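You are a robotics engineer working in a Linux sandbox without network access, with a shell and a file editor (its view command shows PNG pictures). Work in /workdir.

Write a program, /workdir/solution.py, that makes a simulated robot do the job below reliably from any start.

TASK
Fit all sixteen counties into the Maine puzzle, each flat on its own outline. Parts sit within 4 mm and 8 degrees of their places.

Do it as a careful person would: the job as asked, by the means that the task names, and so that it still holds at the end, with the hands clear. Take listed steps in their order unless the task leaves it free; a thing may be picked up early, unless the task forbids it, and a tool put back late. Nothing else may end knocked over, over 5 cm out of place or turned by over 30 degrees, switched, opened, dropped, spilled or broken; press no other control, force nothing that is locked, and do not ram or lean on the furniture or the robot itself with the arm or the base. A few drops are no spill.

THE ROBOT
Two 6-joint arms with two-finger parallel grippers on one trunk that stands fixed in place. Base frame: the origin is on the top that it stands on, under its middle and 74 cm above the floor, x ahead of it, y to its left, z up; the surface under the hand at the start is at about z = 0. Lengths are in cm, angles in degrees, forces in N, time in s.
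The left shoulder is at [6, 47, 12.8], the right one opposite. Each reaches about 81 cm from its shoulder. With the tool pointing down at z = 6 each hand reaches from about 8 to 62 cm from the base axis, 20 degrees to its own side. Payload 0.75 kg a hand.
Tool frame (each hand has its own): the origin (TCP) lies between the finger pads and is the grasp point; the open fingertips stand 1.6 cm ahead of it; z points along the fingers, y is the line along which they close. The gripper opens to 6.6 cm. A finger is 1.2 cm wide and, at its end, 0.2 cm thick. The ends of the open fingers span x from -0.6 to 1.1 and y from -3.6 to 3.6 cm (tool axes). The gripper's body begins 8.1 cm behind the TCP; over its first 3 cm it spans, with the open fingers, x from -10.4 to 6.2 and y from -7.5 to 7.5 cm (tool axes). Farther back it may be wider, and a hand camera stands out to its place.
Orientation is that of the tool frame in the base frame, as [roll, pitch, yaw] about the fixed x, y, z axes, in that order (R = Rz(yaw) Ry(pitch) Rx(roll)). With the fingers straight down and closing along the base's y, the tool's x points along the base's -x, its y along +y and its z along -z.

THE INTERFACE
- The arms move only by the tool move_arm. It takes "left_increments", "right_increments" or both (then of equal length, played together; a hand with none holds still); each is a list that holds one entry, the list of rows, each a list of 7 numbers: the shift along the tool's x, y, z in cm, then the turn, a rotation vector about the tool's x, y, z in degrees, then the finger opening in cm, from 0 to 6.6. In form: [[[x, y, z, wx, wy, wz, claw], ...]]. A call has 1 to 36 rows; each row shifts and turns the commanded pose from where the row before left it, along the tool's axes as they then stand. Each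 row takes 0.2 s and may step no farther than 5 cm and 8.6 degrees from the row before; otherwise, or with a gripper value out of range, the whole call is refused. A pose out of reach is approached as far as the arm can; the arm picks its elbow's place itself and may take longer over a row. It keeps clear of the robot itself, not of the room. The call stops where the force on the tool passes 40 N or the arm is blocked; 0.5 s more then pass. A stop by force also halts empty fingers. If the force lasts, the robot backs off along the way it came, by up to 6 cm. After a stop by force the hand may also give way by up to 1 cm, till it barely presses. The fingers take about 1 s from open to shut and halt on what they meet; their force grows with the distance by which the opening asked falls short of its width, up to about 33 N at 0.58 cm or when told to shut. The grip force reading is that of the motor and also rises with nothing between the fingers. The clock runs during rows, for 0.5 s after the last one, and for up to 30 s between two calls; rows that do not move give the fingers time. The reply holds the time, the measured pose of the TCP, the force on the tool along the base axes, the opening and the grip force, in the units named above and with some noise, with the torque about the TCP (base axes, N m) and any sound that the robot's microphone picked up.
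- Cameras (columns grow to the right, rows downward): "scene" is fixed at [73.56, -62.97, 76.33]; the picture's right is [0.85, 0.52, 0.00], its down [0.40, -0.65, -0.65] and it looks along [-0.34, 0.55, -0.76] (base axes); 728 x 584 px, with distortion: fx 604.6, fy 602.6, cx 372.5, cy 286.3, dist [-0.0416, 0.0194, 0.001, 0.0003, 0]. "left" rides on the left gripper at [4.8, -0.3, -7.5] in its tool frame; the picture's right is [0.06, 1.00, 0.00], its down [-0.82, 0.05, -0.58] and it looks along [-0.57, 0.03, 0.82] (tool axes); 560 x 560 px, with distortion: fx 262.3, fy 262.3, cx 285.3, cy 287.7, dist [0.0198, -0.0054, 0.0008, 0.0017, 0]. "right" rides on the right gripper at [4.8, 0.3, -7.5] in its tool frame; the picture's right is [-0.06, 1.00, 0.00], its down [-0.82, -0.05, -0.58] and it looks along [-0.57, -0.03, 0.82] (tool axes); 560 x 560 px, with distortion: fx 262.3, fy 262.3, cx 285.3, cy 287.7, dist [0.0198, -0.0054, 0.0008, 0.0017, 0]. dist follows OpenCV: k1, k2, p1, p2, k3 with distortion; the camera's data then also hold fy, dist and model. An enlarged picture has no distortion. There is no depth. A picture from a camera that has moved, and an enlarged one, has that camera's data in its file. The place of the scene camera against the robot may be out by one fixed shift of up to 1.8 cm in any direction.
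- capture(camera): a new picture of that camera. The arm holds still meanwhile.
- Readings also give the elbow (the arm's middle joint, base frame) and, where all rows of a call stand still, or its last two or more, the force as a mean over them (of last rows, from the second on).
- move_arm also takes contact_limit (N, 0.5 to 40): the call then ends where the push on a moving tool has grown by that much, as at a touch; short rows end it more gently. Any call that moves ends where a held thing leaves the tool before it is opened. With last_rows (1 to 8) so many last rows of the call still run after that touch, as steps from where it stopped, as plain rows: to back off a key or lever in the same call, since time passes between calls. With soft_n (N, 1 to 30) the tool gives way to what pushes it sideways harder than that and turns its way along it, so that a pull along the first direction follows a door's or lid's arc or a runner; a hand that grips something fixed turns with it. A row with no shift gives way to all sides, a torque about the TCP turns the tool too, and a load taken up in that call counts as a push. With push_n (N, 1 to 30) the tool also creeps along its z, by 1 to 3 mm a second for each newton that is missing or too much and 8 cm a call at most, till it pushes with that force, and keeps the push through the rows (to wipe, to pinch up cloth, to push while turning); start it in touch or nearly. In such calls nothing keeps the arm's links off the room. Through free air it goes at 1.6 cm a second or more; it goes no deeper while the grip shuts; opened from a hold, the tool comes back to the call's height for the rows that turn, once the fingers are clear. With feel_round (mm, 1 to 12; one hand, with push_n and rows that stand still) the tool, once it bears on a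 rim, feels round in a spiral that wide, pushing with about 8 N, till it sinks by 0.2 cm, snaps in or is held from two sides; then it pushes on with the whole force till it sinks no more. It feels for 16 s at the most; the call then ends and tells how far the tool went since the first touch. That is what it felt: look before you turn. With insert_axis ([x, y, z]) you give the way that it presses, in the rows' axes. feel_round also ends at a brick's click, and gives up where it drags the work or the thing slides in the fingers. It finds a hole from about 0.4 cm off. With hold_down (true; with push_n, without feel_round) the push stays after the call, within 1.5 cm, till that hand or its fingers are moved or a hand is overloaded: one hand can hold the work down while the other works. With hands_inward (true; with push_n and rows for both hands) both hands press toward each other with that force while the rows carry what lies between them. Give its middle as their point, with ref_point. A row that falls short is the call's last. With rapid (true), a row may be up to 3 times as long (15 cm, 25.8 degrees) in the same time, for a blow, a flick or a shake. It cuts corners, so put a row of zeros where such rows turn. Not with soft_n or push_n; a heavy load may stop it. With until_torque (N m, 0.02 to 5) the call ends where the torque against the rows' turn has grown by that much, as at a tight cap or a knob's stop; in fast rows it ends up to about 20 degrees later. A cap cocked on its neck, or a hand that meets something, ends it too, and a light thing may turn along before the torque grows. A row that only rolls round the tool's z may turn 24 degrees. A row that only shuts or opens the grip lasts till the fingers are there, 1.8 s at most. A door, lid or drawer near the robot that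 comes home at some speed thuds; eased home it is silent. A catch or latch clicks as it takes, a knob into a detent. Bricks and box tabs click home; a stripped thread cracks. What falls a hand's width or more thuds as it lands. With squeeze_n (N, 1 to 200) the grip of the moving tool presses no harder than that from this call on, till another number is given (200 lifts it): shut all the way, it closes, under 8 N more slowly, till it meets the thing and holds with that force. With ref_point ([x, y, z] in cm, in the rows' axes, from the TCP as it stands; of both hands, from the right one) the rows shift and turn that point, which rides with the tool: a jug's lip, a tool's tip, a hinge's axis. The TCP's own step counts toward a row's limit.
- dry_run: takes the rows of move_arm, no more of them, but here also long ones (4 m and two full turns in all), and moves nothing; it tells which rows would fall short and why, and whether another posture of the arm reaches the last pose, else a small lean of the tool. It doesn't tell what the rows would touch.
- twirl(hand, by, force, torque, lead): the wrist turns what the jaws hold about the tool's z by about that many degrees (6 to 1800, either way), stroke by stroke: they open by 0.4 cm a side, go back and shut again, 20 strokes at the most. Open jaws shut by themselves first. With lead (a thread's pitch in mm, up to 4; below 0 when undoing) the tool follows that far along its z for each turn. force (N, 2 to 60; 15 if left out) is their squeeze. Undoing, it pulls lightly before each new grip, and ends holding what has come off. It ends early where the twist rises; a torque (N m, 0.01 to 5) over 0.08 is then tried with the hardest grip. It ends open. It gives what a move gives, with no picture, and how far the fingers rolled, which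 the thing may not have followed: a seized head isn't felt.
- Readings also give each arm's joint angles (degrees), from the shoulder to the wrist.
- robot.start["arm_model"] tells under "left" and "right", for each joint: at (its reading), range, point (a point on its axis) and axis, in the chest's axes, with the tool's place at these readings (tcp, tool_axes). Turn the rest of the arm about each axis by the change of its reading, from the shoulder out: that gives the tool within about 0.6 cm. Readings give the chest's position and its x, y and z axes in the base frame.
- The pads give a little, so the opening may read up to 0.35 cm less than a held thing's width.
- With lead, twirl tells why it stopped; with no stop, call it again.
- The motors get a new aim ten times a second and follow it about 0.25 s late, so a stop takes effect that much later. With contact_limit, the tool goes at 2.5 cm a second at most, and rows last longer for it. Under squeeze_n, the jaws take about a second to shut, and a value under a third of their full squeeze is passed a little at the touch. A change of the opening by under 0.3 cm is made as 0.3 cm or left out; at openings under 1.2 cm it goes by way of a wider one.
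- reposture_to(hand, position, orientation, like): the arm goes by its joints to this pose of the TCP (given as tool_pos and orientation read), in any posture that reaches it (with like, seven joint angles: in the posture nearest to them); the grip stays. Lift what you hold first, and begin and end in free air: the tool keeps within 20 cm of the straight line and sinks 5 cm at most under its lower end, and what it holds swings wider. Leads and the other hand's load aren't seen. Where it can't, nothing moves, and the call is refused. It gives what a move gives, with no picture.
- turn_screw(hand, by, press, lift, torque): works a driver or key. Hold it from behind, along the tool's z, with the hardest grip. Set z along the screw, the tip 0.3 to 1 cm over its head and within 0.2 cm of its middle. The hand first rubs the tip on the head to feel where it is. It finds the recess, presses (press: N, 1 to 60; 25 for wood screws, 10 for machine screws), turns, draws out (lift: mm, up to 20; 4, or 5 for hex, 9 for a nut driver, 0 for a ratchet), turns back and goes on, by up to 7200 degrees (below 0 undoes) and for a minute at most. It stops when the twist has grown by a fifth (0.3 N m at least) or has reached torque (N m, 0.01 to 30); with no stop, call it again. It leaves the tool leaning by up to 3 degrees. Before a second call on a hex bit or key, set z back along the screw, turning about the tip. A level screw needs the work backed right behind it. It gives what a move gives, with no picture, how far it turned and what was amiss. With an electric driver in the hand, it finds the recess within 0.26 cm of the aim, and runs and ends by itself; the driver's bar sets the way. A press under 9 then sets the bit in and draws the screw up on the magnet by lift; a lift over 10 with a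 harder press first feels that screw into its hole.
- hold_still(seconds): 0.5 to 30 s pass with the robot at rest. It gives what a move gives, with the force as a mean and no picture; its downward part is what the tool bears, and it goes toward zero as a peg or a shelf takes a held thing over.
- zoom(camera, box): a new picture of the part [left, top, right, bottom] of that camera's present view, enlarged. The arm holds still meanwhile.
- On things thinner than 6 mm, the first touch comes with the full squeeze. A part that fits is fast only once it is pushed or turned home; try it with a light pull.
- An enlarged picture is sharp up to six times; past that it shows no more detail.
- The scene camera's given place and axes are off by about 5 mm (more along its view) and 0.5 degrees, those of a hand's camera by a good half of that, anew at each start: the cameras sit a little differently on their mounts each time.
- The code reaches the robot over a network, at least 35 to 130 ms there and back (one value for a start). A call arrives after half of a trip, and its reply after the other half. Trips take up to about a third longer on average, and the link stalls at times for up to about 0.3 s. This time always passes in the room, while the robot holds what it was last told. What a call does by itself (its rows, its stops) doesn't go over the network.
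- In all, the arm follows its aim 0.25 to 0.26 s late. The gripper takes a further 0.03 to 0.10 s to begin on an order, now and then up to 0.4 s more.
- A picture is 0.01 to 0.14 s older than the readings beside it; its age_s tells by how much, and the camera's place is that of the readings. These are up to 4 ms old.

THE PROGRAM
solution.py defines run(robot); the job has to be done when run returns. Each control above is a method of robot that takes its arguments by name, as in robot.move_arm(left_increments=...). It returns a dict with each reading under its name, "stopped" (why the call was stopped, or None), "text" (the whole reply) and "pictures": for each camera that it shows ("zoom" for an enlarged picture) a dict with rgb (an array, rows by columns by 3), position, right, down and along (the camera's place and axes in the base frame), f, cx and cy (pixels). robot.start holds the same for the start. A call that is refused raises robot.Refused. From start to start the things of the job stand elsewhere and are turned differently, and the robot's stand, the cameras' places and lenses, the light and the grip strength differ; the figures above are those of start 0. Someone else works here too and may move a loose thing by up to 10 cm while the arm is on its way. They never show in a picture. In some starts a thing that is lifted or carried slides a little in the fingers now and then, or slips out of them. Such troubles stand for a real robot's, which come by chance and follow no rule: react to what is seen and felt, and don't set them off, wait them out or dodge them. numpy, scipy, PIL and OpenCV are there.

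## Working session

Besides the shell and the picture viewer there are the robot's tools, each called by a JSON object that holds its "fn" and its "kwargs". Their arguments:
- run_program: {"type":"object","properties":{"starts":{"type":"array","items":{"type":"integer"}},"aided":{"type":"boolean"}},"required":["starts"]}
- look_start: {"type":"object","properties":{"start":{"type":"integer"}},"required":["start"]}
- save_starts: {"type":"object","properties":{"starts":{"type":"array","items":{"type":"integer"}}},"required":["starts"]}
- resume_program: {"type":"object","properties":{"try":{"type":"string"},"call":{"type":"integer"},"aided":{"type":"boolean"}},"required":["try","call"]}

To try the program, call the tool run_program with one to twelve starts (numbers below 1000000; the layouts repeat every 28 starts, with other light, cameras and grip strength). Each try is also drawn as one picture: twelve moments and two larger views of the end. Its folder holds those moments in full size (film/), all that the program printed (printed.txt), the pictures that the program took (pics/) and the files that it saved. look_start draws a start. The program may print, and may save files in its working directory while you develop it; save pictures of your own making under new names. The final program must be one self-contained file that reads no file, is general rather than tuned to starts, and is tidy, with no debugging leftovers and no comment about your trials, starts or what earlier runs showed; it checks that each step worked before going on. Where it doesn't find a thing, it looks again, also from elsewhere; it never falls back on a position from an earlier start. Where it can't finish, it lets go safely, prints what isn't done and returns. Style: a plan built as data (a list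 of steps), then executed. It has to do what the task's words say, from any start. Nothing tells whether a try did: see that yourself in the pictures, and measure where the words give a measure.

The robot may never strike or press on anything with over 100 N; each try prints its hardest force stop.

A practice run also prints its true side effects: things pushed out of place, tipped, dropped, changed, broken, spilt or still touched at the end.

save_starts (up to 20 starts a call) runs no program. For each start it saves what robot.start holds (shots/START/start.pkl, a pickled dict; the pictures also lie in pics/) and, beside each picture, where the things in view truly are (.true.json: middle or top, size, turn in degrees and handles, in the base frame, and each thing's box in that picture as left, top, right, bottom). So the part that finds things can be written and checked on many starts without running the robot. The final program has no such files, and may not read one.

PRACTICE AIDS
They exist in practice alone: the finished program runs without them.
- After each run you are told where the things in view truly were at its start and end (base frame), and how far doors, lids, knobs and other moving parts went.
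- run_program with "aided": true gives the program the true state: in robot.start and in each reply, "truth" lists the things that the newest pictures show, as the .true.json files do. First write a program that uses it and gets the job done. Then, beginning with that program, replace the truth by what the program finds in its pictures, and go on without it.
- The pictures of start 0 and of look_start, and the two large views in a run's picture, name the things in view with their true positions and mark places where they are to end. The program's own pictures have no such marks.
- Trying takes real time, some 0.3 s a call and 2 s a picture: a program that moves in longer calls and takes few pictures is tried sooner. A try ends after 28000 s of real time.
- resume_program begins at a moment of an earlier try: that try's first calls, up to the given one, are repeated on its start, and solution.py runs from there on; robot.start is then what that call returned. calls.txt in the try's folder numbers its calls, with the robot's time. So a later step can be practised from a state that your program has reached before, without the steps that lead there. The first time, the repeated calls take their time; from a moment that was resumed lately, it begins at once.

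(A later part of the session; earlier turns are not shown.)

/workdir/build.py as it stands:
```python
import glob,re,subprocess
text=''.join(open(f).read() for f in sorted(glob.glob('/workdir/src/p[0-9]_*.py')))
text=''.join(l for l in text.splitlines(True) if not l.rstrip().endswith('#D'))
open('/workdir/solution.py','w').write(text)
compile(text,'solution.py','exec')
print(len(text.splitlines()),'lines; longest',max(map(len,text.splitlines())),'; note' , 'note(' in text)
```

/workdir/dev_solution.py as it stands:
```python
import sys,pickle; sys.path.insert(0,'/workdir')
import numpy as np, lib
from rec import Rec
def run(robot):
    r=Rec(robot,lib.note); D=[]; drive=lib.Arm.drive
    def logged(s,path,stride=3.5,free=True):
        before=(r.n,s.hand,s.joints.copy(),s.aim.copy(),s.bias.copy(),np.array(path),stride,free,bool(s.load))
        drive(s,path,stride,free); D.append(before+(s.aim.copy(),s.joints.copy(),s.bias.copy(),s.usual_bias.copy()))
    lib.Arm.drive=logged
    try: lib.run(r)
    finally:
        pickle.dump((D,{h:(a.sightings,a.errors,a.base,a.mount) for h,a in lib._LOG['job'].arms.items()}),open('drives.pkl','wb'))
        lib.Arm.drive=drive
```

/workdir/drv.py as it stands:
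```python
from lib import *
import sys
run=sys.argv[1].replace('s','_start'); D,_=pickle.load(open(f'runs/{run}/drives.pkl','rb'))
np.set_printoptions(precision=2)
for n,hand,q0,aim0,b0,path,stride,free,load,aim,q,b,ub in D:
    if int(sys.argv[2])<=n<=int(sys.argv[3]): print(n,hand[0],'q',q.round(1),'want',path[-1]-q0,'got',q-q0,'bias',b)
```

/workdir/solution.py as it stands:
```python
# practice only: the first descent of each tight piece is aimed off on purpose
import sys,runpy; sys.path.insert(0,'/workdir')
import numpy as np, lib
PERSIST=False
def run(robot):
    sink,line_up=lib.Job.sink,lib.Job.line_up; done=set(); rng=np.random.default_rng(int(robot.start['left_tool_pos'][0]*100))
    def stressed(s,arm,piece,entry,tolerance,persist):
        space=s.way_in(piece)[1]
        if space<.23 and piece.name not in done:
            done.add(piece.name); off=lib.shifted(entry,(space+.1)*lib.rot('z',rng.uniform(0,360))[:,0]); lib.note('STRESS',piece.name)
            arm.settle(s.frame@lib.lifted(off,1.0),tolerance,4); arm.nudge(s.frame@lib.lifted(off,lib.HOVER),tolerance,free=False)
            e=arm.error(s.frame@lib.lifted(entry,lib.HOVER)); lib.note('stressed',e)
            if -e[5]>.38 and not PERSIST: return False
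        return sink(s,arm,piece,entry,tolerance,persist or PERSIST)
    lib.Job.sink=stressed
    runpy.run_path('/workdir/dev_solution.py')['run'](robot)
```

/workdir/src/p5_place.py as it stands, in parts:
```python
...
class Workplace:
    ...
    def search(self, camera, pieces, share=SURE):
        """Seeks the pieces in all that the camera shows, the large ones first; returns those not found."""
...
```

{"fn": "run_program", "kwargs": {"starts": [1033,1024,1029,1023]}}

```text
start 1033: the program ran to its end; ended at 1245 s after 855 calls; force stops 0; side effects: none; picture: runs/036_start1033/film.png
truly, at the start (base frame, cm): puzzle frame middle [50.1, 2.2, 1.3], turned 90.0 degrees; aroostook piece middle [58.5, -26.8, 1.9], turned 76.0 degrees; somerset piece middle [50.2, 45.4, 1.9], turned -13.0 degrees; piscataquis piece middle [41.1, -18.0, 1.9], turned -54.0 degrees; penobscot piece middle [51.7, 23.1, 1.9], turned 114.0 degrees; washington piece middle [41.1, -31.4, 1.9], turned 125.0 degrees; oxford piece middle [36.8, 32.7, 1.9], turned -167.0 degrees; franklin piece middle [52.9, -37.8, 1.9], turned 64.0 degrees; hancock piece middle [24.4, 27.7, 1.3], turned 2.0 degrees; kennebec piece middle [65.7, -37.9, 1.9], turned -159.0 degrees; waldo piece middle [19.7, 38.1, 1.3], turned 110.0 degrees; cumberland piece middle [53.7, -15.6, 1.9], turned 92.0 degrees; york piece middle [64.2, 35.9, 1.9], turned 145.0 degrees; androscoggin piece middle [65.4, -15.5, 1.9], turned 32.0 degrees; lincoln piece middle [65.6, 22.1, 1.9], turned 140.0 degrees; sagadahoc piece middle [38.8, -39.1, 1.9], turned -89.0 degrees
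truly, at the end (base frame, cm): puzzle frame middle [50.2, 2.3, 1.3], turned 90.0 degrees; aroostook piece middle [41.6, 2.7, 2.6], turned 90.0 degrees; somerset piece middle [47.5, -2.3, 2.6], turned 90.0 degrees; piscataquis piece middle [46.3, 1.1, 2.6], turned 91.0 degrees; penobscot piece middle [48.2, 4.5, 2.6], turned 91.0 degrees; washington piece middle [51.5, 9.8, 2.6], turned 90.0 degrees; oxford piece middle [55.1, -6.8, 2.6], turned 90.0 degrees; franklin piece middle [51.5, -4.7, 2.6], turned 88.0 degrees; hancock piece middle [53.8, 6.0, 2.6], turned 90.0 degrees; kennebec piece middle [56.1, -1.5, 2.6], turned 88.0 degrees; waldo piece middle [55.1, 2.4, 2.6], turned 90.0 degrees; cumberland piece middle [60.8, -4.5, 2.6], turned 90.0 degrees; york piece middle [63.0, -6.2, 2.6], turned 90.0 degrees; androscoggin piece middle [57.5, -4.0, 2.6], turned 90.0 degrees; lincoln piece middle [59.1, 1.0, 2.6], turned 90.0 degrees; sagadahoc piece middle [60.1, -1.6, 2.6], turned 91.0 degrees
fit York: York is gone
All sixteen counties are in place.

start 1024: the program ran to its end; ended at 1051 s after 788 calls; force stops 0; side effects: none; picture: runs/036_start1024/film.png
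truly, at the start (base frame, cm): puzzle frame middle [49.1, 1.5, 1.3], turned 91.0 degrees; aroostook piece middle [57.7, -27.4, 1.9], turned 77.0 degrees; somerset piece middle [51.0, 42.8, 1.9], turned -11.0 degrees; piscataquis piece middle [41.9, -20.6, 1.9], turned 105.0 degrees; penobscot piece middle [47.0, 22.1, 1.9], turned -7.0 degrees; washington piece middle [34.0, -35.8, 1.9], turned 12.0 degrees; oxford piece middle [37.2, 37.5, 1.9], turned 155.0 degrees; franklin piece middle [52.2, -38.4, 1.9], turned 65.0 degrees; hancock piece middle [30.4, 26.8, 1.7], turned -70.0 degrees; kennebec piece middle [62.6, -35.3, 1.9], turned 56.0 degrees; waldo piece middle [33.8, 17.9, 1.9], turned -11.0 degrees; cumberland piece middle [52.9, -16.2, 1.9], turned 93.0 degrees; york piece middle [59.6, 29.7, 1.9], turned 54.0 degrees; androscoggin piece middle [60.5, -15.7, 1.9], turned 122.0 degrees; lincoln piece middle [62.4, 21.0, 1.9], turned 47.0 degrees; sagadahoc piece middle [43.1, -40.0, 1.9], turned 100.0 degrees
truly, at the end (base frame, cm): puzzle frame middle [49.1, 1.6, 1.3], turned 91.0 degrees; aroostook piece middle [40.5, 1.9, 2.6], turned 90.0 degrees; somerset piece middle [46.5, -3.2, 2.6], turned 91.0 degrees; piscataquis piece middle [45.3, 0.3, 2.6], turned 91.0 degrees; penobscot piece middle [47.1, 3.8, 2.6], turned 91.0 degrees; washington piece middle [50.3, 9.1, 2.6], turned 91.0 degrees; oxford piece middle [54.2, -7.5, 2.6], turned 91.0 degrees; franklin piece middle [50.6, -5.5, 2.6], turned 91.0 degrees; hancock piece middle [52.7, 5.3, 2.6], turned 91.0 degrees; kennebec piece middle [54.9, -2.0, 2.6], turned 90.0 degrees; waldo piece middle [54.0, 1.6, 2.6], turned 90.0 degrees; cumberland piece middle [59.7, -5.2, 2.6], turned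 91.0 degrees; york piece middle [61.9, -6.9, 2.6], turned 91.0 degrees; androscoggin piece middle [56.4, -4.7, 2.6], turned 91.0 degrees; lincoln piece middle [58.0, 0.2, 2.6], turned 89.0 degrees; sagadahoc piece middle [59.1, -2.4, 2.6], turned 91.0 degrees
All sixteen counties are in place.

start 1029: the program ran to its end; ended at 1169 s after 875 calls; force stops 0; side effects: none; picture: runs/036_start1029/film.png
truly, at the start (base frame, cm): puzzle frame middle [48.9, 6.4, 1.3], turned 91.0 degrees; aroostook piece middle [57.5, -22.5, 1.9], turned 77.0 degrees; somerset piece middle [52.4, 43.7, 1.9], turned 63.0 degrees; piscataquis piece middle [42.7, -10.3, 1.9], turned -86.0 degrees; penobscot piece middle [50.3, 27.4, 1.9], turned 114.0 degrees; washington piece middle [32.6, -27.1, 1.9], turned 4.0 degrees; oxford piece middle [41.1, 35.7, 1.9], turned 93.0 degrees; franklin piece middle [52.0, -33.6, 1.9], turned 65.0 degrees; hancock piece middle [38.0, 41.8, 1.9], turned 89.0 degrees; kennebec piece middle [62.6, -33.1, 1.9], turned -93.0 degrees; waldo piece middle [29.9, 43.2, 1.6], turned 20.0 degrees; cumberland piece middle [53.1, -10.0, 1.9], turned 58.0 degrees; york piece middle [59.4, 34.6, 1.9], turned 54.0 degrees; androscoggin piece middle [62.0, -11.9, 1.9], turned 96.0 degrees; lincoln piece middle [65.4, 25.4, 1.9], turned -147.0 degrees; sagadahoc piece middle [39.4, -35.3, 1.9], turned -78.0 degrees
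truly, at the end (base frame, cm): puzzle frame middle [48.9, 6.4, 1.3], turned 91.0 degrees; aroostook piece middle [40.3, 6.8, 2.6], turned 90.0 degrees; somerset piece middle [46.2, 1.7, 2.6], turned 91.0 degrees; piscataquis piece middle [45.0, 5.1, 2.6], turned 91.0 degrees; penobscot piece middle [46.8, 8.6, 2.6], turned 91.0 degrees; washington piece middle [50.2, 13.9, 2.6], turned 90.0 degrees; oxford piece middle [53.9, -2.6, 2.6], turned 91.0 degrees; franklin piece middle [50.3, -0.6, 2.6], turned 91.0 degrees; hancock piece middle [52.4, 10.3, 2.6], turned 91.0 degrees; kennebec piece middle [54.8, 2.9, 2.6], turned 91.0 degrees; waldo piece middle [53.9, 6.6, 2.6], turned 91.0 degrees; cumberland piece middle [59.5, -0.3, 2.6], turned 90.0 degrees; york piece middle [61.7, -1.9, 2.6], turned 91.0 degrees; androscoggin piece middle [56.1, 0.2, 2.6], turned 91.0 degrees; lincoln piece middle [57.8, 5.2, 2.6], turned 90.0 degrees; sagadahoc piece middle [58.8, 2.7, 2.6], turned 91.0 degrees
fit Lincoln: out of reach
All sixteen counties are in place.

start 1023: the program ran to its end; ended at 1292 s after 918 calls; force stops 0; side effects: none; picture: runs/036_start1023/film.png
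truly, at the start (base frame, cm): puzzle frame middle [44.5, 2.0, 1.3], turned 90.0 degrees; aroostook piece middle [52.8, -27.0, 1.9], turned 76.0 degrees; somerset piece middle [48.4, 39.3, 1.9], turned 62.0 degrees; piscataquis piece middle [37.7, -16.5, 1.9], turned 115.0 degrees; penobscot piece middle [46.1, 22.9, 1.9], turned 114.0 degrees; washington piece middle [26.5, -34.4, 1.8], turned -95.0 degrees; oxford piece middle [28.7, 25.5, 1.9], turned -4.0 degrees; franklin piece middle [44.7, -39.1, 1.9], turned -119.0 degrees; hancock piece middle [34.0, 37.5, 1.9], turned 89.0 degrees; kennebec piece middle [54.5, -40.2, 1.9], turned 159.0 degrees; waldo piece middle [35.0, 28.5, 1.9], turned -44.0 degrees; cumberland piece middle [48.1, -15.8, 1.9], turned 92.0 degrees; york piece middle [59.0, 26.0, 1.9], turned 92.0 degrees; androscoggin piece middle [55.7, -15.4, 1.9], turned 122.0 degrees; lincoln piece middle [57.3, 18.4, 1.9], turned 111.0 degrees; sagadahoc piece middle [35.8, -40.0, 1.9], turned 29.0 degrees
truly, at the end (base frame, cm): puzzle frame middle [44.6, 2.0, 1.3], turned 90.0 degrees; aroostook piece middle [36.0, 2.5, 2.6], turned 90.0 degrees; somerset piece middle [41.9, -2.6, 2.6], turned 90.0 degrees; piscataquis piece middle [40.7, 0.8, 2.6], turned 90.0 degrees; penobscot piece middle [42.7, 4.3, 2.6], turned 90.0 degrees; washington piece middle [45.9, 9.5, 2.6], turned 90.0 degrees; oxford piece middle [49.6, -7.0, 2.6], turned 90.0 degrees; franklin piece middle [46.0, -4.9, 2.6], turned 90.0 degrees; hancock piece middle [48.2, 5.8, 2.6], turned 90.0 degrees; kennebec piece middle [50.4, -1.5, 2.6], turned 90.0 degrees; waldo piece middle [49.4, 2.2, 2.6], turned 90.0 degrees; cumberland piece middle [55.1, -4.8, 2.6], turned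 91.0 degrees; york piece middle [57.3, -6.5, 2.6], turned 91.0 degrees; androscoggin piece middle [51.8, -4.3, 2.6], turned 90.0 degrees; lincoln piece middle [53.5, 0.8, 2.6], turned 90.0 degrees; sagadahoc piece middle [54.6, -2.0, 2.6], turned 91.0 degrees
All sixteen counties are in place.
```

```bash
cd /workdir; cat > blk.py <<'E'
import glob,re,sys
for f in sorted(sum((glob.glob(f'/workdir/runs/{a}*/log.txt') for a in sys.argv[1:]),[])):
    L=open(f).read().splitlines()+['[0] ===== x y']; cur=[]; name=''; bad=False
    for l in L:
        if '=====' in l:
            if bad: print(f[23:27],name,' '.join(cur)[:200])
            name=l.split()[2][:4]+l.split()[3][0]; cur=[]; bad=False
        if 'way in' in l: cur.append('| w'+l.split()[-1])
        if 'lowered' in l or 'stressed' in l:
            z=float(l.rstrip('] ').split()[-1]); cur.append(('S' if 'stressed' in l else '')+str(z)); bad|=z<-.38
        m=re.search(r'flat (\w+) (\d+) ([\d.]+)',l)
        if m and float(m[3])<.7: cur.append(f'[{m[1][:4]} {m[3]}]')
        if 'second look' in l: print(f[23:27],l)
E
python blk.py 036; grep -c STRESS runs/036*/log.txt; grep -B8 -A14 SETBACK runs/036_start1029/log.txt | cut -c1-150
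```

```text
1023 Knoxl | w0.08 S-0.59 | w0.1 -0.69 | w0.03 -0.75 | w-0.0 -0.77 -0.76 -0.71 -0.71 -0.66 -0.15 [Linc 0.48] [Linc 0.56]
1023 [402] second look Lincoln False 
1023 Washr | w0.12 S-0.45 | w0.12 -0.49 | w0.12 -0.05
1023 Hancl | w0.27 -0.45 | w0.28 0.01
1023 Piscr | w0.19 S-0.68 | w0.18 -0.08
1023 Kennr | w0.13 S-0.59 | w0.11 -0.07
1024 Waldl | w0.14 S-0.59 | w0.08 -0.2 -0.06
1024 Kennr | w0.08 S-0.69 | w0.04 -0.63 | w0.04 -0.6 | w0.12 -0.06
1029 Oxfol | w0.22 S-0.44 | w0.11 -0.09
1029 Sagar | w0.33 -0.48 | w0.33 -0.25 -0.3 -0.25 0.08
1029 Washl | w0.12 S-0.4 | w0.12 -0.22 -0.01
1029 Penol | w0.16 S-0.46 | w0.17 0.03
1029 Piscl | w0.15 S-0.31 -0.27 -0.26 -0.26 -0.26 -0.5 | w0.14 0.04
1029 Somel | w0.23 -0.4 | w0.23 -0.22 0.12
1029 Franr | w0.12 S-0.62 | w0.01 0.01
1033 Penol | w0.16 S-0.39 | w0.18 0.09
1033 Somel | w0.23 S-0.42 | w0.23 -0.16 0.08
1033 Kennr | w0.11 S-0.7 | w0.09 -0.13
runs/036_start1023/log.txt:12
runs/036_start1024/log.txt:10
runs/036_start1029/log.txt:9
runs/036_start1033/log.txt:10
[251]       flat Oxford 59 0.7 [ 1.39 -0.09 -0.01] [ 1.24 -0.11 -0.01] 
[252] camera 171 0.83 [-0.46 -0.72 -0.13 0.29 -0.13 -0.01] elbow 42 2 
[252] piece 2 79 0.86 vs goal [-0.26 0.24 0.13 -0.11 0.01 0.22] change [ 2.26 1.6  0.78 -0.16 0.01 0.04]  <74>
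[252]  <75>
[252] STEP fit Sagadahoc True 398 
[252] ===== Lincoln left lean 42 cost 4.9 False 
[256] identify Lincoln left (69, 0.96, array([ 18.81, -16.86,   0.11, 121.67,   0.3 ]))  <76>
[256]    loose 56 1.0 [ 18.77 -16.66  0.77 122.53 12.29] 
[256] SETBACK fit Lincoln out of reach 
[258] track 682 1.0 [-0.  0.01 -0.01] 
[259] review York 0.94 0.95 rise 0.01 True [ 0.16 -0.02 -0.15] 
[260]       flat Oxford 181 0.99 [-1.29 0.09 0.04] [-0.05 -0.02 0.03] 
[260] review Oxford 0.99 0.99 rise 0.09 True [-0.05 -0.08 -0.03] 
[261] review Cumberland 1.0 1.0 rise 0.03 True [-0.58 -0.06 -0.11] 
[262]       flat Sagadahoc 68 0.99 [-0.19 0.12 0.04] [-0.06 0.01 0.05] 
[262] review Sagadahoc 0.99 1.0 rise 0.11 True [-0.06 0.  -0.02] 
[262] ===== Lincoln left lean 35 cost 6.3 [ 9. 15.  1.9 60.  0. ] 
[265] identify Lincoln left (90, 1.0, array([ 18.78, -16.72,   0.51, 122.44,   0.28]))  <77>
[265]    loose 90 1.0 [ 18.78 -16.72  0.51 122.44  0.28] 
[266]    e [-0.13 -0.02 0.26 -0.17 -0.15 -0.17] 
[267] resight Lincoln 88 0.97 [ 0.44 -0.28 0.05 -0.06 -0.01 0.08]  <78>
[268]    e [0.15 0.12 0.29 0.04 0.04 0.21] 
[269]    e [ 0.21 0.38 0.18 -0.07 0.08 -0.05] 
```

```bash
cd /workdir && grep -A62 "===== Knox" runs/036_start1023/log.txt | grep -v "    e \[" | cut -c1-150 | head -50; echo; grep -A70 "===== Saga" runs/036_start1029/log.txt | grep -v "    e \[" | cut -c1-150 | head -48;  python drv.py 036s1029 226 241
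```

```text
[285] ===== Knox left lean 28 cost 2.0 False 
[290] identify Knox left (76, 1.0, array([ 30.53, -14.77,   0.64,  24.68,   0.2 ]))  <95>
[292] resight Knox 77 1.0 [-0.1 -0.09 0.08 0.02 0.02 0.01]  <96>
[294] at grasp [-0.28 -0.  0.19 -0.03 -0.02 0.1 ] 
[295] width 0.95 
[297] resight Knox 23 0.92 [-0.07 -0.04 -0.71 -0.03 0.03 -0.03]  <97>
[298] track 492 0.97 [ 0.03 -0.  0.04] 
[302] frame 164 1.01 [ 0.01 0.01 -0.04] 
[303] camera 496 0.96 [ 0.12 -0.13 0.09 0.01 0.05 0. ] elbow 54 
[303] piece 2 65 0.97 vs goal [-0.59 0.48 0.31 0.04 0.08 1.78] change [-0.63 -0.11 0.27 -0.01 -0.02 0.13]  <98>
[303]  <99>
[303] way in [0.07 0.1 ] 0.08 
[308] hover [ 0.21 0.19 0.06 -0.03 -0.02 0.05] 
[308] STRESS Knox 
[311] stressed [ 0.85 0.29 0.19 0.01 0.26 -0.59] 
[313] frame 160 0.99 [ 0. -0. 0.] 
[314] camera 493 0.98 [ 0.05 0.13 -0.08 -0.03 0.03 -0.01] elbow 52 
[314] piece 2 68 0.97 vs goal [-0.71 -0.03 1.04 0.11 0.03 1.56] change [-0.8 -0.18 0.57 0.  0.  -0.08]  <100>
[314]  <101>
[314] way in [0.05 0.1 ] 0.1 
[319] hover [ 0.23 0.34 -0.06 -0.  -0.02 0.01] 
[320] lowered [ 0.7 -0.18 -0.18 0.23 0.22 -0.69] 
[322] frame 165 0.99 [ 0. -0. -0.] 
[322]       flat Lincoln 71 0.89 [-0.22 0.13 0.12] [-0.19 0.15 0.16] 
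[323] camera 494 0.96 [-0.06 -0.2  0.09 0.03 -0.02 0. ] elbow 50 
[323] piece 2 66 0.93 vs goal [-0.19 0.04 0.02 0.07 -0.03 1.65] change [-0.26 0.13 0.15 -0.  -0.03 0.11]  <102>
[323]  <103>
[323] way in [0.12 0.07] 0.03 
[332] hover [-0.38 0.38 0.09 -0.02 -0.03 -0.02] 
[333] lowered [ 0.41 -0.26 0.05 0.21 0.32 -0.75] 
--
[402] ===== Knox left lean 28 cost 2.9 False 
[405] frame 162 0.96 [-0.04 0.01 -0.04] 
[405]       flat Oxford 87 0.94 [-0.06 -0.  0.04] [-0.23 -0.02 0.02] 
[405]       flat Sagadahoc 68 0.92 [ 0.06 -0.  0.04] [-0.57 0.01 0.03] 
[406] camera 598 0.92 [ 0.18 -0.01 0.12 -0.04 0.06 -0. ] elbow 45 
[406] piece 2 104 0.92 vs goal [-1.52 1.09 -0.44 -0.  0.  -0.02] change [-1.53 1.07 0.55 0.  0.04 -0.02]  <125>
[406]  <126>
[409] frame 130 0.96 [0.02 0.  0. ] 
[410] camera 489 0.91 [-0.01 0.08 0.12 -0.03 0.01 0.04] elbow 56 
[410] piece 2 86 0.91 vs goal [-1.8  0.76 -0.78 0.01 0.  -0.03] change [-0.28 -0.33 -0.34 0.01 0.  -0.01]  <127>
[410]  <128>
[411] at grasp [ 0.05 0.13 -0.05 0.04 0.05 -0. ] 
[412] width 0.99 
[413] frame 121 0.95 [ 0.02 -0.  -0. ] 
[414] camera 384 0.89 [ 0.04 0.02 -0.07 0.03 -0.03 0. ] elbow 58 
[414] piece 2 55 0.87 vs goal [-1.69 0.36 -0.65 -0.07 0.06 -0.03] change [ 0.12 -0.44 0.08 -0.04 0.07 0.01]  <129>
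[414]  <130>
[419] frame 123 0.96 [-0.01 -0.  -0. ] 
[420] camera 392 0.9 [-0.  -0.06 0.01 -0.02 0.02 -0.02] elbow 58 

[213] ===== Sagadahoc right lean 42 cost 5.7 False 
[217] identify Sagadahoc right (84, 0.99, array([ -41.71,   10.  ,    0.57, -168.37,    0.38]))  <63>
[219] resight Sagadahoc 81 0.99 [-0.04 -0.34 -0.03 -0.02 0.02 0.04]  <64>
[220] at grasp [-0.2 -0.29 -0.16 -0.02 -0.07 0.14] 
[221] width 0.96 
[223] resight Sagadahoc 18 1.0 [ 0.41 0.24 -0.76 0.03 -0.07 -0.07]  <65>
[224] track 221 1.0 [ 0.02 -0.  0.02] 
[227] frame 91 0.92 [ 0.04 -0.01 -0.03] 
[227]       flat Oxford 63 0.88 [-1.02 0.08 0. ] [-1.05 0.07 0.03] 
[227]       flat Cumberland 80 1.0 [ 0.22 0.03 -0.04] [-0.11 0.07 -0.03] 
[228] camera 191 0.95 [-0.12 -0.05 -0.07 -0.01 -0.03 0.06] elbow 39 
[228] piece 2 48 0.87 vs goal [0.45 2.2 1.13 0.13 0.46 1.37] change [-0.02 2.57 1.14 -0.02 0.01 0.11]  <66>
[228]  <67>
[228] way in [0.2 0.4] 0.33 
[229] hover [-0.46 -1.36 -0.19 0.07 0.03 -0.05] 
[230] lowered [ 0.1 -0.67 -0.35 -0.1  0.09 -0.48] 
[232] frame 87 0.89 [ 0.01 -0.  -0.03] 
[233] camera 183 0.94 [-0.07 0.01 0.01 0.01 -0.01 -0.01] elbow 41 
[233] piece 2 51 0.93 vs goal [0.62 0.12 0.42 0.17 0.39 1.35] change [ 0.28 0.12 0.75 -0.02 -0.01 -0. ]  <68>
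[233]  <69>
[233] way in [0.2 0.4] 0.33 
[234] hover [-0.56 0.25 -0.44 -0.05 -0.02 -0.11] 
[235] lowered [ 0.22 0.43 -0.6 -0.01 0.05 -0.25] 
[236] lowered [ 0.29 0.75 -0.08 0.01 0.16 -0.3 ] 
[237] lowered [-0.03 0.99 -0.3 -0.11 0.02 -0.25] 
[238] lowered [ 0.11 0.68 -0.36 0.04 0.01 0.08] 
[239] frame 86 0.86 [ 0.  0.  -0.03] 
[239]       flat Oxford 51 0.84 [ 0.28 -0.04 -0.04] [-0.71 0.03 0.01] 
[240] camera 191 0.96 [ 0.03 -0.07 -0.05 0.01 -0.03 -0.01] elbow 45 
[240] piece 2 50 0.94 vs goal [-0.56 -2.39 -1.02 0.15 0.43 0.12] change [-0.46 -1.63 -1.43 -0.03 0.07 0.1 ]  <70>
[240]  <71>
[247] frame 78 0.87 [-0.02 -0.  -0.03] 
[247]       flat Oxford 46 0.82 [ 0.57 -0.05 -0.01] [-0.15 -0.02 0. ] 
[247]       flat Cumberland 65 1.0 [-0.66 -0.05 0. ] [-0.42 0.03 -0.02] 
[248] camera 173 0.99 [ 0.04 0.07 0.04 -0.03 0.04 0.02] elbow 44 
[248] piece 2 48 0.94 vs goal [-2.52 -1.36 -0.64 0.05 -0.  0.19] change [ 0.02 -0.24 -0.46 0.01 0.01 -0.03]  <72>
[248]  <73>
[251] frame 83 0.95 [ 0.01 -0.01 -0.03] 
[251]       flat Oxford 59 0.7 [ 1.39 -0.09 -0.01] [ 1.24 -0.11 -0.01] 
[252] camera 171 0.83 [-0.46 -0.72 -0.13 0.29 -0.13 -0.01] elbow 42 2 
[252] piece 2 79 0.86 vs goal [-0.26 0.24 0.13 -0.11 0.01 0.22] change [ 2.26 1.6  0.78 -0.16 0.01 0.04]  <74>
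[252]  <75>
[252] STEP fit Sagadahoc True 398 
[252] ===== Lincoln left lean 42 cost 4.9 False 
[256] identify Lincoln left (69, 0.96, array([ 18.81, -16.86,   0.11, 121.67,   0.3 ]))  <76>
[256]    loose 56 1.0 [ 18.77 -16.66  0.77 122.53 12.29] 
[256] SETBACK fit Lincoln out of reach 
[258] track 682 1.0 [-0.  0.01 -0.01] 
228 r q [  45.5   58.1   39.5  -13.1   42.2 -153. ] want [ 0.    0.    0.92 -0.43 -1.36  1.73] got [-0.01 -0.01  0.84 -0.6  -1.16  1.75] bias [ 0.    0.01 -0.39  0.15 -0.21 -0.1 ]
229 r q [  45.5   58.1   40.8  -13.5   40.  -152.4] want [ 0.    0.    2.05 -0.49 -2.53  1.05] got [ 0.01 -0.03  1.38 -0.43 -2.19  0.64] bias [-0.   -0.01 -0.36  0.05 -0.11 -0.05]
230 r q [  45.5   57.    41.5  -13.2   40.3 -151.7] want [-0.08 -1.33  1.06  0.31 -0.09  0.34] got [-0.06 -1.05  0.62  0.32  0.3   0.7 ] bias [-0.08 -0.3   0.09 -0.02 -0.45 -0.38]
233 r q [  45.5   57.    42.1  -13.2   39.4 -151.4] want [ 0.    0.    0.77 -0.21 -0.99  0.56] got [ 0.01 -0.04  0.66 -0.03 -0.91  0.31] bias [-0.03 -0.11 -0.09 -0.22 -0.22  0.11]
234 r q [  45.5   57.    44.1  -14.4   36.9 -150.4] want [ 0.    0.    2.2  -1.07 -2.63  1.15] got [-0.   -0.04  1.93 -1.24 -2.5   1.  ] bias [-0.02 -0.08 -0.19 -0.11 -0.12  0.03]
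235 r q [  45.5   57.    44.   -14.9   36.8 -149.5] want [ 0.    0.    0.48 -0.07 -0.47  0.58] got [-0.    0.03 -0.04 -0.46 -0.13  0.91] bias [-0.02 -0.07 -0.2  -0.1  -0.11  0.02]
236 r q [  45.5   57.    44.1  -14.2   36.7 -150. ] want [ 0.    0.    0.44  0.41 -0.27 -0.15] got [ 0.01 -0.01  0.06  0.73 -0.07 -0.48] bias [-0.01 -0.07 -0.21 -0.09 -0.1   0.01]
237 r q [  45.5   57.    44.7  -14.7   36.2 -149.7] want [ 0.    0.    0.41 -0.35 -0.22  0.24] got [-0.01 -0.02  0.67 -0.53 -0.5   0.25] bias [-0.01 -0.07 -0.22 -0.08 -0.1   0.01]
240 r q [  45.5   57.3   44.7  -16.9   35.2 -150.3] want [ 0.    0.25  0.   -2.02 -0.74 -0.35] got [ 0.01  0.3  -0.   -2.17 -0.96 -0.59] bias [-0.01 -0.1  -0.27  0.12  0.17  0.21]
241 r q [  45.5   57.3   44.4  -16.9   36.  -149.9] want [0.   0.   0.   0.   0.18 0.23] got [ 0.01  0.02 -0.32  0.02  0.82  0.41] bias [-0.01 -0.07 -0.27  0.04 -0.6  -0.13]
```

```bash
cd /workdir && rm -rf src_v8 && cp -r src src_v8 && python build.py && wc -l solution.py && sed -n 1,420p solution.py
```

```text
1673 lines; longest 120 ; note False
1673 solution.py
"""Fits the sixteen counties into the Maine puzzle.

Poses are 4x4 matrices. The world's origin lies on the table under the middle of the frame as it is first seen,
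x points to the map's east, y to its north, z up. Lengths are in cm, angles in degrees.
"""
import contextlib
import copy
import functools
import itertools

import cv2
import numpy as np
from scipy.ndimage import gaussian_filter1d
from scipy.optimize import least_squares
from scipy.spatial import ConvexHull
from scipy.spatial.transform import Rotation

# ---------------------------------------------------------------------------------------------- geometry

UP = np.array([0.0, 0.0, 1.0])


def rot(axis, degrees):
    c, s = np.cos(np.radians(degrees)), np.sin(np.radians(degrees))
    return np.array({"x": [[1, 0, 0], [0, c, -s], [0, s, c]],
                     "y": [[c, 0, s], [0, 1, 0], [-s, 0, c]],
                     "z": [[c, -s, 0], [s, c, 0], [0, 0, 1]]}[axis], float)


def from_rotvec(vector):
    return cv2.Rodrigues(np.radians(np.asarray(vector, float)))[0]


def to_rotvec(matrix):
    return Rotation.from_matrix(matrix[:3, :3]).as_rotvec(degrees=True)


def pose(rotation=np.eye(3), position=(0, 0, 0)):
    result = np.eye(4)
    result[:3, :3], result[:3, 3] = rotation, position
    return result


def flat_pose(x, y, z, yaw):
    return pose(rot("z", yaw), (x, y, z))


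def inverse(T):
    return pose(T[:3, :3].T, -T[:3, :3].T @ T[:3, 3])


def apply(T, points):
    return np.asarray(points, float) @ T[:3, :3].T + T[:3, 3]


def shifted(T, shift):
    return pose(T[:3, :3], T[:3, 3] + shift)


def lifted(T, height):
    return shifted(T, height * UP)


def stepped(T, step):
    """T turned by step[:3] and shifted by step[3:], both in its own axes."""
    return T @ pose(from_rotvec(step[:3]), step[3:])


def step_between(A, B):
    change = inverse(A) @ B
    return np.r_[to_rotvec(change), change[:3, 3]]


def alike(A, B, tilt, turn, shift):
    return bool(np.all(np.abs(step_between(A, B)) < (tilt, tilt, turn, shift, shift, shift)))


def yaw_of(T):
    return np.degrees(np.arctan2(T[1, 0] - T[0, 1], T[0, 0] + T[1, 1]))


def tilt_of(T):
    return np.degrees(np.arccos(np.clip(T[2, 2], -1, 1)))


def wrapped(angle):
    return (angle + 180) % 360 - 180


def unit(vectors):
    return vectors / (np.linalg.norm(vectors, axis=-1, keepdims=True) + 1e-12)


def at_height(points, z):
    return np.c_[points, np.full(len(points), z, float)]


def box(x, y, z):
    return np.array(list(itertools.product(x, y, z)), float)


def outward_normals(polygon):
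    along = unit(np.roll(polygon, -1, 0) - polygon)
    return np.c_[along[:, 1], -along[:, 0]]


def grown(polygon, margin):
    after = outward_normals(polygon)
    before = np.roll(after, 1, 0)
    return polygon + margin * (after + before) / (1 + (after * before).sum(1))[:, None]


def area_and_centroid(polygon):
    following = np.roll(polygon, -1, 0)
    cross = polygon[:, 0] * following[:, 1] - polygon[:, 1] * following[:, 0]
    return cross.sum() / 2, ((polygon + following) * cross[:, None]).sum(0) / (3 * cross.sum())


def counterclockwise(polygon):
    return polygon if area_and_centroid(polygon)[0] > 0 else polygon[::-1]


def signed_distance(polygon, points):
    """Distance of each point from the polygon's outline, negative inside."""
    side = np.roll(polygon, -1, 0) - polygon
    offset = points[..., None, :2] - polygon
    share = np.clip((offset * side).sum(-1) / (side ** 2).sum(-1), 0, 1)
    distance = np.linalg.norm(offset - share[..., None] * side, axis=-1).min(-1)
    straddles = (offset[..., 1] < 0) != (offset[..., 1] < side[:, 1])
    to_the_left = offset[..., 0] < offset[..., 1] * side[:, 0] / (side[:, 1] + 1e-12)
    return np.where((straddles & to_the_left).sum(-1) % 2 == 1, -distance, distance)


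def sample_segments(starts, ends, spacing, margin):
    """Points along the segments, and the direction of the segment at each."""
    points, directions = [], []
    for start, end in zip(starts, ends):
        length = np.linalg.norm(end - start)
        count = max(1, int(round((length - 2 * margin) / spacing)))
        places = margin + (np.arange(count) + 0.5) / count * (length - 2 * margin)
        points.append(start + places[:, None] * unit(end - start))
        directions.append(np.tile(unit(end - start), (count, 1)))
    return np.vstack(points), np.vstack(directions)


def sample_outline(polygon, spacing, margin):
    return sample_segments(polygon, np.roll(polygon, -1, 0), spacing, margin)


# -------------------------------------------------------------------------------------------- the puzzle

MAT_TOP, FLOOR, FRAME_TOP = 0.6, 1.35, 1.9
MAT_HALF = np.array([44.0, 16.75])
THICKNESS, KNOB_TOP, KNOB_RADIUS = 0.72, 2.6, 0.55

# Corners of the map: the first 31 run round the state, the others lie where counties meet.
CORNERS = 0.095 * np.array([
    [-13, -4, -3, 5, 39, 65, 66, 84, 83, 98, 111, 85, 61, 39, 21, 17, 20, -1, -26, -51, -71, -91, -108, -108,
     -111, -95, -87, -76, -69, -57, -54, -39, 7, 7, 30, 31, 55, 61, 45, 35, 17, -13, -16, 11, 5, -31, -39, -19,
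     -53, -61, -73, -89, -78, -57, -49, -28, -21, -6, -81, -55, -91, 57],
    [161, 159, 147, 140, 153, 132, 33, 25, 3, -4, -27, -49, -61, -73, -57, -69, -95, -107, -119, -123, -135,
     -161, -135, -104, 4, 5, 25, 37, 61, 89, 105, 93, 93, 79, 79, 19, 25, 5, -1, -29, -39, -33, -11, -3, 35,
     -13, 39, -39, -39, -1, 4, -35, -53, -53, -85, -85, -67, -71, -85, -97, -109, -21]]).T
COUNTIES = {
    "Aroostook": ("pink", [30, 0, 1, 2, 3, 4, 5, 6, 36, 35, 34, 33, 32, 31, 29]),
    "Piscataquis": ("teal", [31, 32, 33, 44, 43, 42, 45, 46]),
    "Somerset": ("red", [29, 31, 46, 45, 42, 41, 47, 48, 49, 50, 26, 27, 28]),
    "Penobscot": ("yellow", [33, 34, 35, 36, 37, 38, 39, 40, 41, 42, 43, 44]),
    "Washington": ("orange", [36, 6, 7, 8, 9, 10, 11, 12, 61, 38, 37]),
    "Hancock": ("green", [38, 61, 12, 13, 14, 40, 39]),
    "Waldo": ("pink", [41, 40, 14, 15, 57, 56, 47]),
    "Knox": ("purple", [57, 15, 16, 17]),
    "Lincoln": ("orange", [56, 57, 17, 18, 55]),
    "Sagadahoc": ("green", [54, 55, 18, 19, 59]),
    "Kennebec": ("yellow", [48, 47, 56, 55, 54, 53]),
    "Androscoggin": ("orange", [52, 53, 54, 59, 58]),
    "Cumberland": ("pink", [58, 59, 19, 20, 60]),
    "York": ("yellow", [23, 60, 20, 21, 22]),
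    "Oxford": ("green", [24, 25, 51, 52, 58, 60, 23]),
    "Franklin": ("purple", [25, 26, 50, 49, 48, 53, 52, 51]),
}
RIM = grown(counterclockwise(CORNERS[:31]), 0.06)
FRAME = np.array([[-12.5, -16.5], [12.5, -16.5], [12.5, 16.5], [-12.5, 16.5]])
MAT = FRAME / FRAME[2] * MAT_HALF
BORDERS = np.array(sorted({tuple(sorted(pair)) for _, ring in COUNTIES.values()
                           for pair in zip(ring, ring[1:] + ring[:1]) if max(pair) > 30}))
# The order of fitting, and the shift from its outline at which each county leaves most room for those to come.
# The far counties come first, while no knobs stand in the way of a hand that has to lean to reach them.
LEANINGS = {
    "York": (0.0, -0.1), "Oxford": (-0.06, -0.06), "Cumberland": (-0.08, -0.09), "Sagadahoc": (-0.01, -0.07),
    "Lincoln": (-0.04, -0.1), "Knox": (-0.05, -0.1), "Androscoggin": (-0.12, -0.12), "Aroostook": (0.0, 0.07),
    "Washington": (0.01, -0.05), "Hancock": (0.05, 0.0), "Penobscot": (0.06, -0.02), "Piscataquis": (0.06, 0.11),
    "Somerset": (0.08, 0.14), "Waldo": (0.03, 0.03), "Kennebec": (0.09, 0.08), "Franklin": (0.0, 0.0),
}


class Setback(Exception):
    """Something did not go as meant, and the step has to start again."""


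class Piece:
    """A county. Its own origin lies on its underside, below the knob.

    home and goal are given in the frame's coordinates. pose is where it was last known to be, and found tells
    whether it is still believed to be there. failures lists the arms and grasps that have not brought it home.
    """

    def __init__(self, name):
        self.name = name
        self.colour, ring = COUNTIES[name]
        outline = grown(counterclockwise(CORNERS[ring]), -0.045)
        self.area, knob = area_and_centroid(outline)
        self.outline = outline - knob
        self.radius = np.linalg.norm(self.outline, axis=1).max()
        self.home = flat_pose(*knob, FLOOR, 0)
        self.goal = shifted(self.home, [*LEANINGS[name], 0])
        self.pose, self.found, self.seated, self.failures = None, False, False, []

    def surroundings(self, margin, T=None):
        return (self.pose if T is None else T)[:3, 3] + (self.radius + margin) * box((-1, 1), (-1, 1), [0])

    def footprint(self, T=None):
        return apply(self.pose if T is None else T, at_height(self.outline, 0))[:, :2]


# ------------------------------------------------------------------------------------------------ vision

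# The range of hue and the range of saturation of each paint.
PAINTS = {"pink": (-42, 8, 0.13, 0.7), "red": (-9, 12, 0.40, 1.1), "orange": (11, 33, 0.40, 1.1),
          "yellow": (38, 66, 0.38, 1.1), "green": (95, 158, 0.20, 1.1), "teal": (158, 188, 0.28, 1.1),
          "purple": (235, 320, 0.13, 1.1), "blue": (165, 228, 0.08, 1.1), "wood": (20, 43, 0.15, 0.75)}
WHITE = 350
FINE = (0.18, 0.12, 0.08)
EDGE_PITCH = 0.12
# The score of a clear edge, that of a faint one, which counts only close by, and the contrast within bare wood.
CLEAR_EDGE, FAINT_EDGE, WOOD_GRAIN = 0.15, 0.012, 0.035


def ramp(value, width):
    return np.clip(value / width + 0.5, 0, 1)


def toned(rgb, gains):
    """The colours times the gains, which count less toward white."""
    return np.float32(WHITE * gains * rgb / (WHITE + (gains - 1) * rgb))


def paint_likeness(rgb, colour, faded=False):
    """How surely each pixel shows that paint, from 0 to 1; faded also takes in what glare makes of it."""
    low, high, pale, strong = PAINTS[colour]
    hsv = cv2.cvtColor(np.float32(rgb).reshape(-1, 1, 3), cv2.COLOR_RGB2HSV).reshape(np.shape(rgb))
    hue_margin = (high - low) / 2 + 9 * faded - np.abs(wrapped(hsv[..., 0] - (high + low) / 2))
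    saturation_margin = np.minimum(hsv[..., 1] - pale * (0.45 if faded else 1), strong - hsv[..., 1])
    brightness_margin = hsv[..., 2] - (90 if colour == "blue" else 25)
    return ramp(hue_margin, 4) * ramp(saturation_margin, 0.06) * ramp(brightness_margin, 20)


def painted(colour):
    """A likeness that takes in every face with that paint."""
    return lambda rgb, deep: paint_likeness(rgb, colour)


def same_face(colour):
    """A likeness that keeps to one face with that paint; brightness counts less than tint."""
    def likeness(rgb, deep):
        glare = 20 + 0.3 * deep.max(-1, keepdims=True)
        ratio = np.log((rgb + glare) / (deep + glare))
        brightness = ratio.mean(-1)
        tint = np.linalg.norm(ratio - brightness[..., None], axis=-1)
        possible = (paint_likeness(deep, colour, faded=True) > 0.3) | (deep.min(-1) > 215)
        return possible / (1 + (brightness / 0.25) ** 2 + (tint / 0.12) ** 2)

    return likeness


class View:
    """An undistorted picture and the pose of its camera (x right, y down, z along the view)."""

    def __init__(self, picture, camera_pose, gains):
        self.image = toned(picture["rgb"], gains)
        self.focal, self.centre = picture["f"], np.array([picture["cx"], picture["cy"]])
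        self.pose = camera_pose
        self.size = np.array(self.image.shape[1::-1])
        self.hidden = np.zeros(self.image.shape[:2], np.uint8)

    @property
    def eye(self):
        return self.pose[:3, 3]

    def project(self, points):
        local = (points - self.eye) @ self.pose[:3, :3]
        return self.focal * local[..., :2] / np.maximum(local[..., 2:], 0.5) + self.centre

    def scale(self, point):
        """Pixels to a centimetre at that point."""
        return self.focal / max((point - self.eye) @ self.pose[:3, 2], 5.0)

    def colours(self, pixels):
        return cv2.remap(self.image, np.float32(pixels), None, cv2.INTER_LINEAR, borderMode=cv2.BORDER_REPLICATE)

    def shows(self, pixels):
        return cv2.remap(self.hidden, np.float32(pixels), None, cv2.INTER_NEAREST, borderValue=1) == 0

    def without(self, solids=(), plates=()):
        """This view less what the convex solids and the flat polygons cover."""
        view = copy.copy(self)
        view.hidden = self.hidden.copy()
        for shapes, outline_of in ((solids, cv2.convexHull), (plates, np.asarray)):
            for corners in shapes:
                corners = corners[(corners - self.eye) @ self.pose[:3, 2] > 0.5]
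                if len(corners) > 2:
                    cv2.fillPoly(view.hidden, [outline_of(np.int32(np.round(self.project(corners))))], 1)
        return view

    def without_pieces(self, placed, margin):
        """This view less what the pieces cover, each given with its pose."""
        return self.without([knob_solid(T, margin) for _, T in placed],
                            [apply(T, at_height(grown(piece.outline, margin), z))
                             for piece, T in placed for z in (0, THICKNESS / 2, THICKNESS)])


def grid_points(low, high, pitch, z):
    x, y = np.meshgrid(np.arange(low[0], high[0], pitch), np.arange(low[1], high[1], pitch))
    return np.dstack([x, y, np.full_like(x, z, float)])


def knob_solid(T, margin=0.08):
    ring = np.array([rot("z", angle)[:2, 0] for angle in range(0, 360, 45)]) * (KNOB_RADIUS + margin)
    return apply(T, np.vstack([at_height(ring, THICKNESS), at_height(ring, KNOB_TOP + margin)]))


def match_edges(view, T, points, directions, reach, likeness):
    """Seeks each edge point of the thing at T within reach of where the picture should show it.

    The thing lies to the left of the directions, and likeness tells its colour from what is beside it, given the
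    colour a little way inside; without a likeness the edge is a printed line. Returns the points that were found,
    their pixels, the edge's normals there, and how many points were in view.
    """
    world = apply(T, points)
    pixels = view.project(world)
    if len(points) == 0 or not view.shows(pixels[None]).any():
        return np.zeros((0, 3)), np.zeros((0, 2)), np.zeros((0, 2)), 0
    seen = view.shows(pixels[None])[0]
    points, directions, world, pixels = points[seen], directions[seen], world[seen], pixels[seen]
    along = unit(view.project(world + 0.01 * directions @ T[:3, :3].T) - pixels)
    normals = np.c_[-along[:, 1], along[:, 0]]
    scale = view.scale(np.median(world, 0))
    span = max(2.5, reach * scale)
    pitch = max(0.5, span / 14)
    count = int(span / pitch) + 7
    offsets = np.arange(-count, count + 1) * pitch
    scan = pixels[:, None] + offsets[:, None] * normals[:, None]
    profile = np.mean([view.colours(scan + side * along[:, None]) for side in (-1.5, 0, 1.5)], 0)
    inner, outer = np.roll(profile, 5, 1), np.roll(profile, -5, 1)
    if likeness:
        sharpness = np.linalg.norm(gaussian_filter1d(profile, 1.5, axis=1, order=1), axis=2)
        deep = np.median(profile[:, :5], 1)[:, None]
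        past_a_line = view.colours(scan + max(4.5, 0.2 * scale) * normals[:, None])
        inside, outside = likeness(inner, deep), np.maximum(likeness(outer, deep), likeness(past_a_line, deep))
        contrast = (inside - outside) * (inside > 0.35) * (inside - outside > WOOD_GRAIN)
        score = np.minimum(sharpness / 6, 1 + sharpness / 60) * contrast
    else:
        brightness = profile[..., :2].mean(2)
        sharpness = gaussian_filter1d(brightness, 2.0, axis=1, order=2) / (brightness.max(1, keepdims=True) + 10)
        on_wood = np.minimum(inner[..., 0] - inner[..., 2], outer[..., 0] - outer[..., 2]) > 8
        score = sharpness * 60 * on_wood
    peak = (sharpness >= np.roll(sharpness, 1, 1)) & (sharpness > np.roll(sharpness, -1, 1))
    open_view = view.shows(scan)
    open_view &= np.roll(open_view, 4, 1) & np.roll(open_view, -4, 1)
    score = score * (peak & open_view & (np.abs(offsets) <= span)) / (1 + 0.5 * (offsets / span) ** 2)
    best = np.clip(score.argmax(1), 1, len(offsets) - 2)
    row = np.arange(len(best))
    before, at, after = (sharpness[row, best + k] for k in (-1, 0, 1))
    offset = offsets[best] + 0.5 * pitch * np.clip((before - after) / (before - 2 * at + after - 1e-9), -1, 1)
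    found = score[row, best] > (FAINT_EDGE if likeness and reach <= 0.2 else CLEAR_EDGE)
    return points[found], (pixels + offset[:, None] * normals)[found], normals[found], int(open_view[:, count].sum())


class Fit:
    """Moves a pose until the edges of a thing lie on those in the pictures.

    The spread (three angles, three lengths) tells how far the pose may stray from the guess, about and along the
    axes of the pivot, which is given in the thing's own coordinates. share is the part of the edges in view that
    were met, count their number.
    """

    def __init__(self, edges, views, guess, spread, reaches, pivot=np.eye(4)):
        start = moving = guess @ pivot
        back = inverse(pivot)
        prior = np.diag(1 / np.square(spread))
        for reach in reaches:
            matches = [(view, *found) for view in views for found in edges(view, moving @ back, reach)]
            tolerance = max(0.015, reach / 5)
            for _ in range(3):
                slopes, misses, pixel = self.linearise(matches, moving, back)
                spreads = np.maximum(tolerance, 0.4 * pixel)
                weights = 0.2 / (spreads ** 2 + misses ** 2)
                self.information = slopes.T @ (slopes * weights[:, None])
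                pull = slopes.T @ (weights * misses) + prior @ step_between(start, moving)
                moving = stepped(moving, -np.linalg.solve(self.information + prior, pull))
        self.pose = moving @ back
        self.count = int((np.abs(misses) < np.maximum(0.045, 1.2 * pixel)).sum())
        self.in_view = sum(match[-1] for match in matches)
        self.share = self.count / max(1, self.in_view)

    def good(self, share, count):
        return self.share > share and self.count >= count

    @staticmethod
    def linearise(matches, moving, back):
        """Each edge point's miss in cm, its slopes against a step of the pose, and the size of a pixel there."""
        slopes, misses, pixel = [np.zeros((0, 6))], [np.zeros(0)], [np.zeros(0)]
        for view, points, pixels, normals, _ in matches:
            points = apply(back, points)
            relative = inverse(view.pose) @ moving
            seen = apply(relative, points)
            depth = np.maximum(seen[:, 2], 0.5)
            ray = seen[:, :2] / depth[:, None]
            gradient = np.c_[normals, -(normals * ray).sum(1)] @ relative[:3, :3]
            slopes.append(np.c_[np.radians(np.cross(points, gradient)), gradient])
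```

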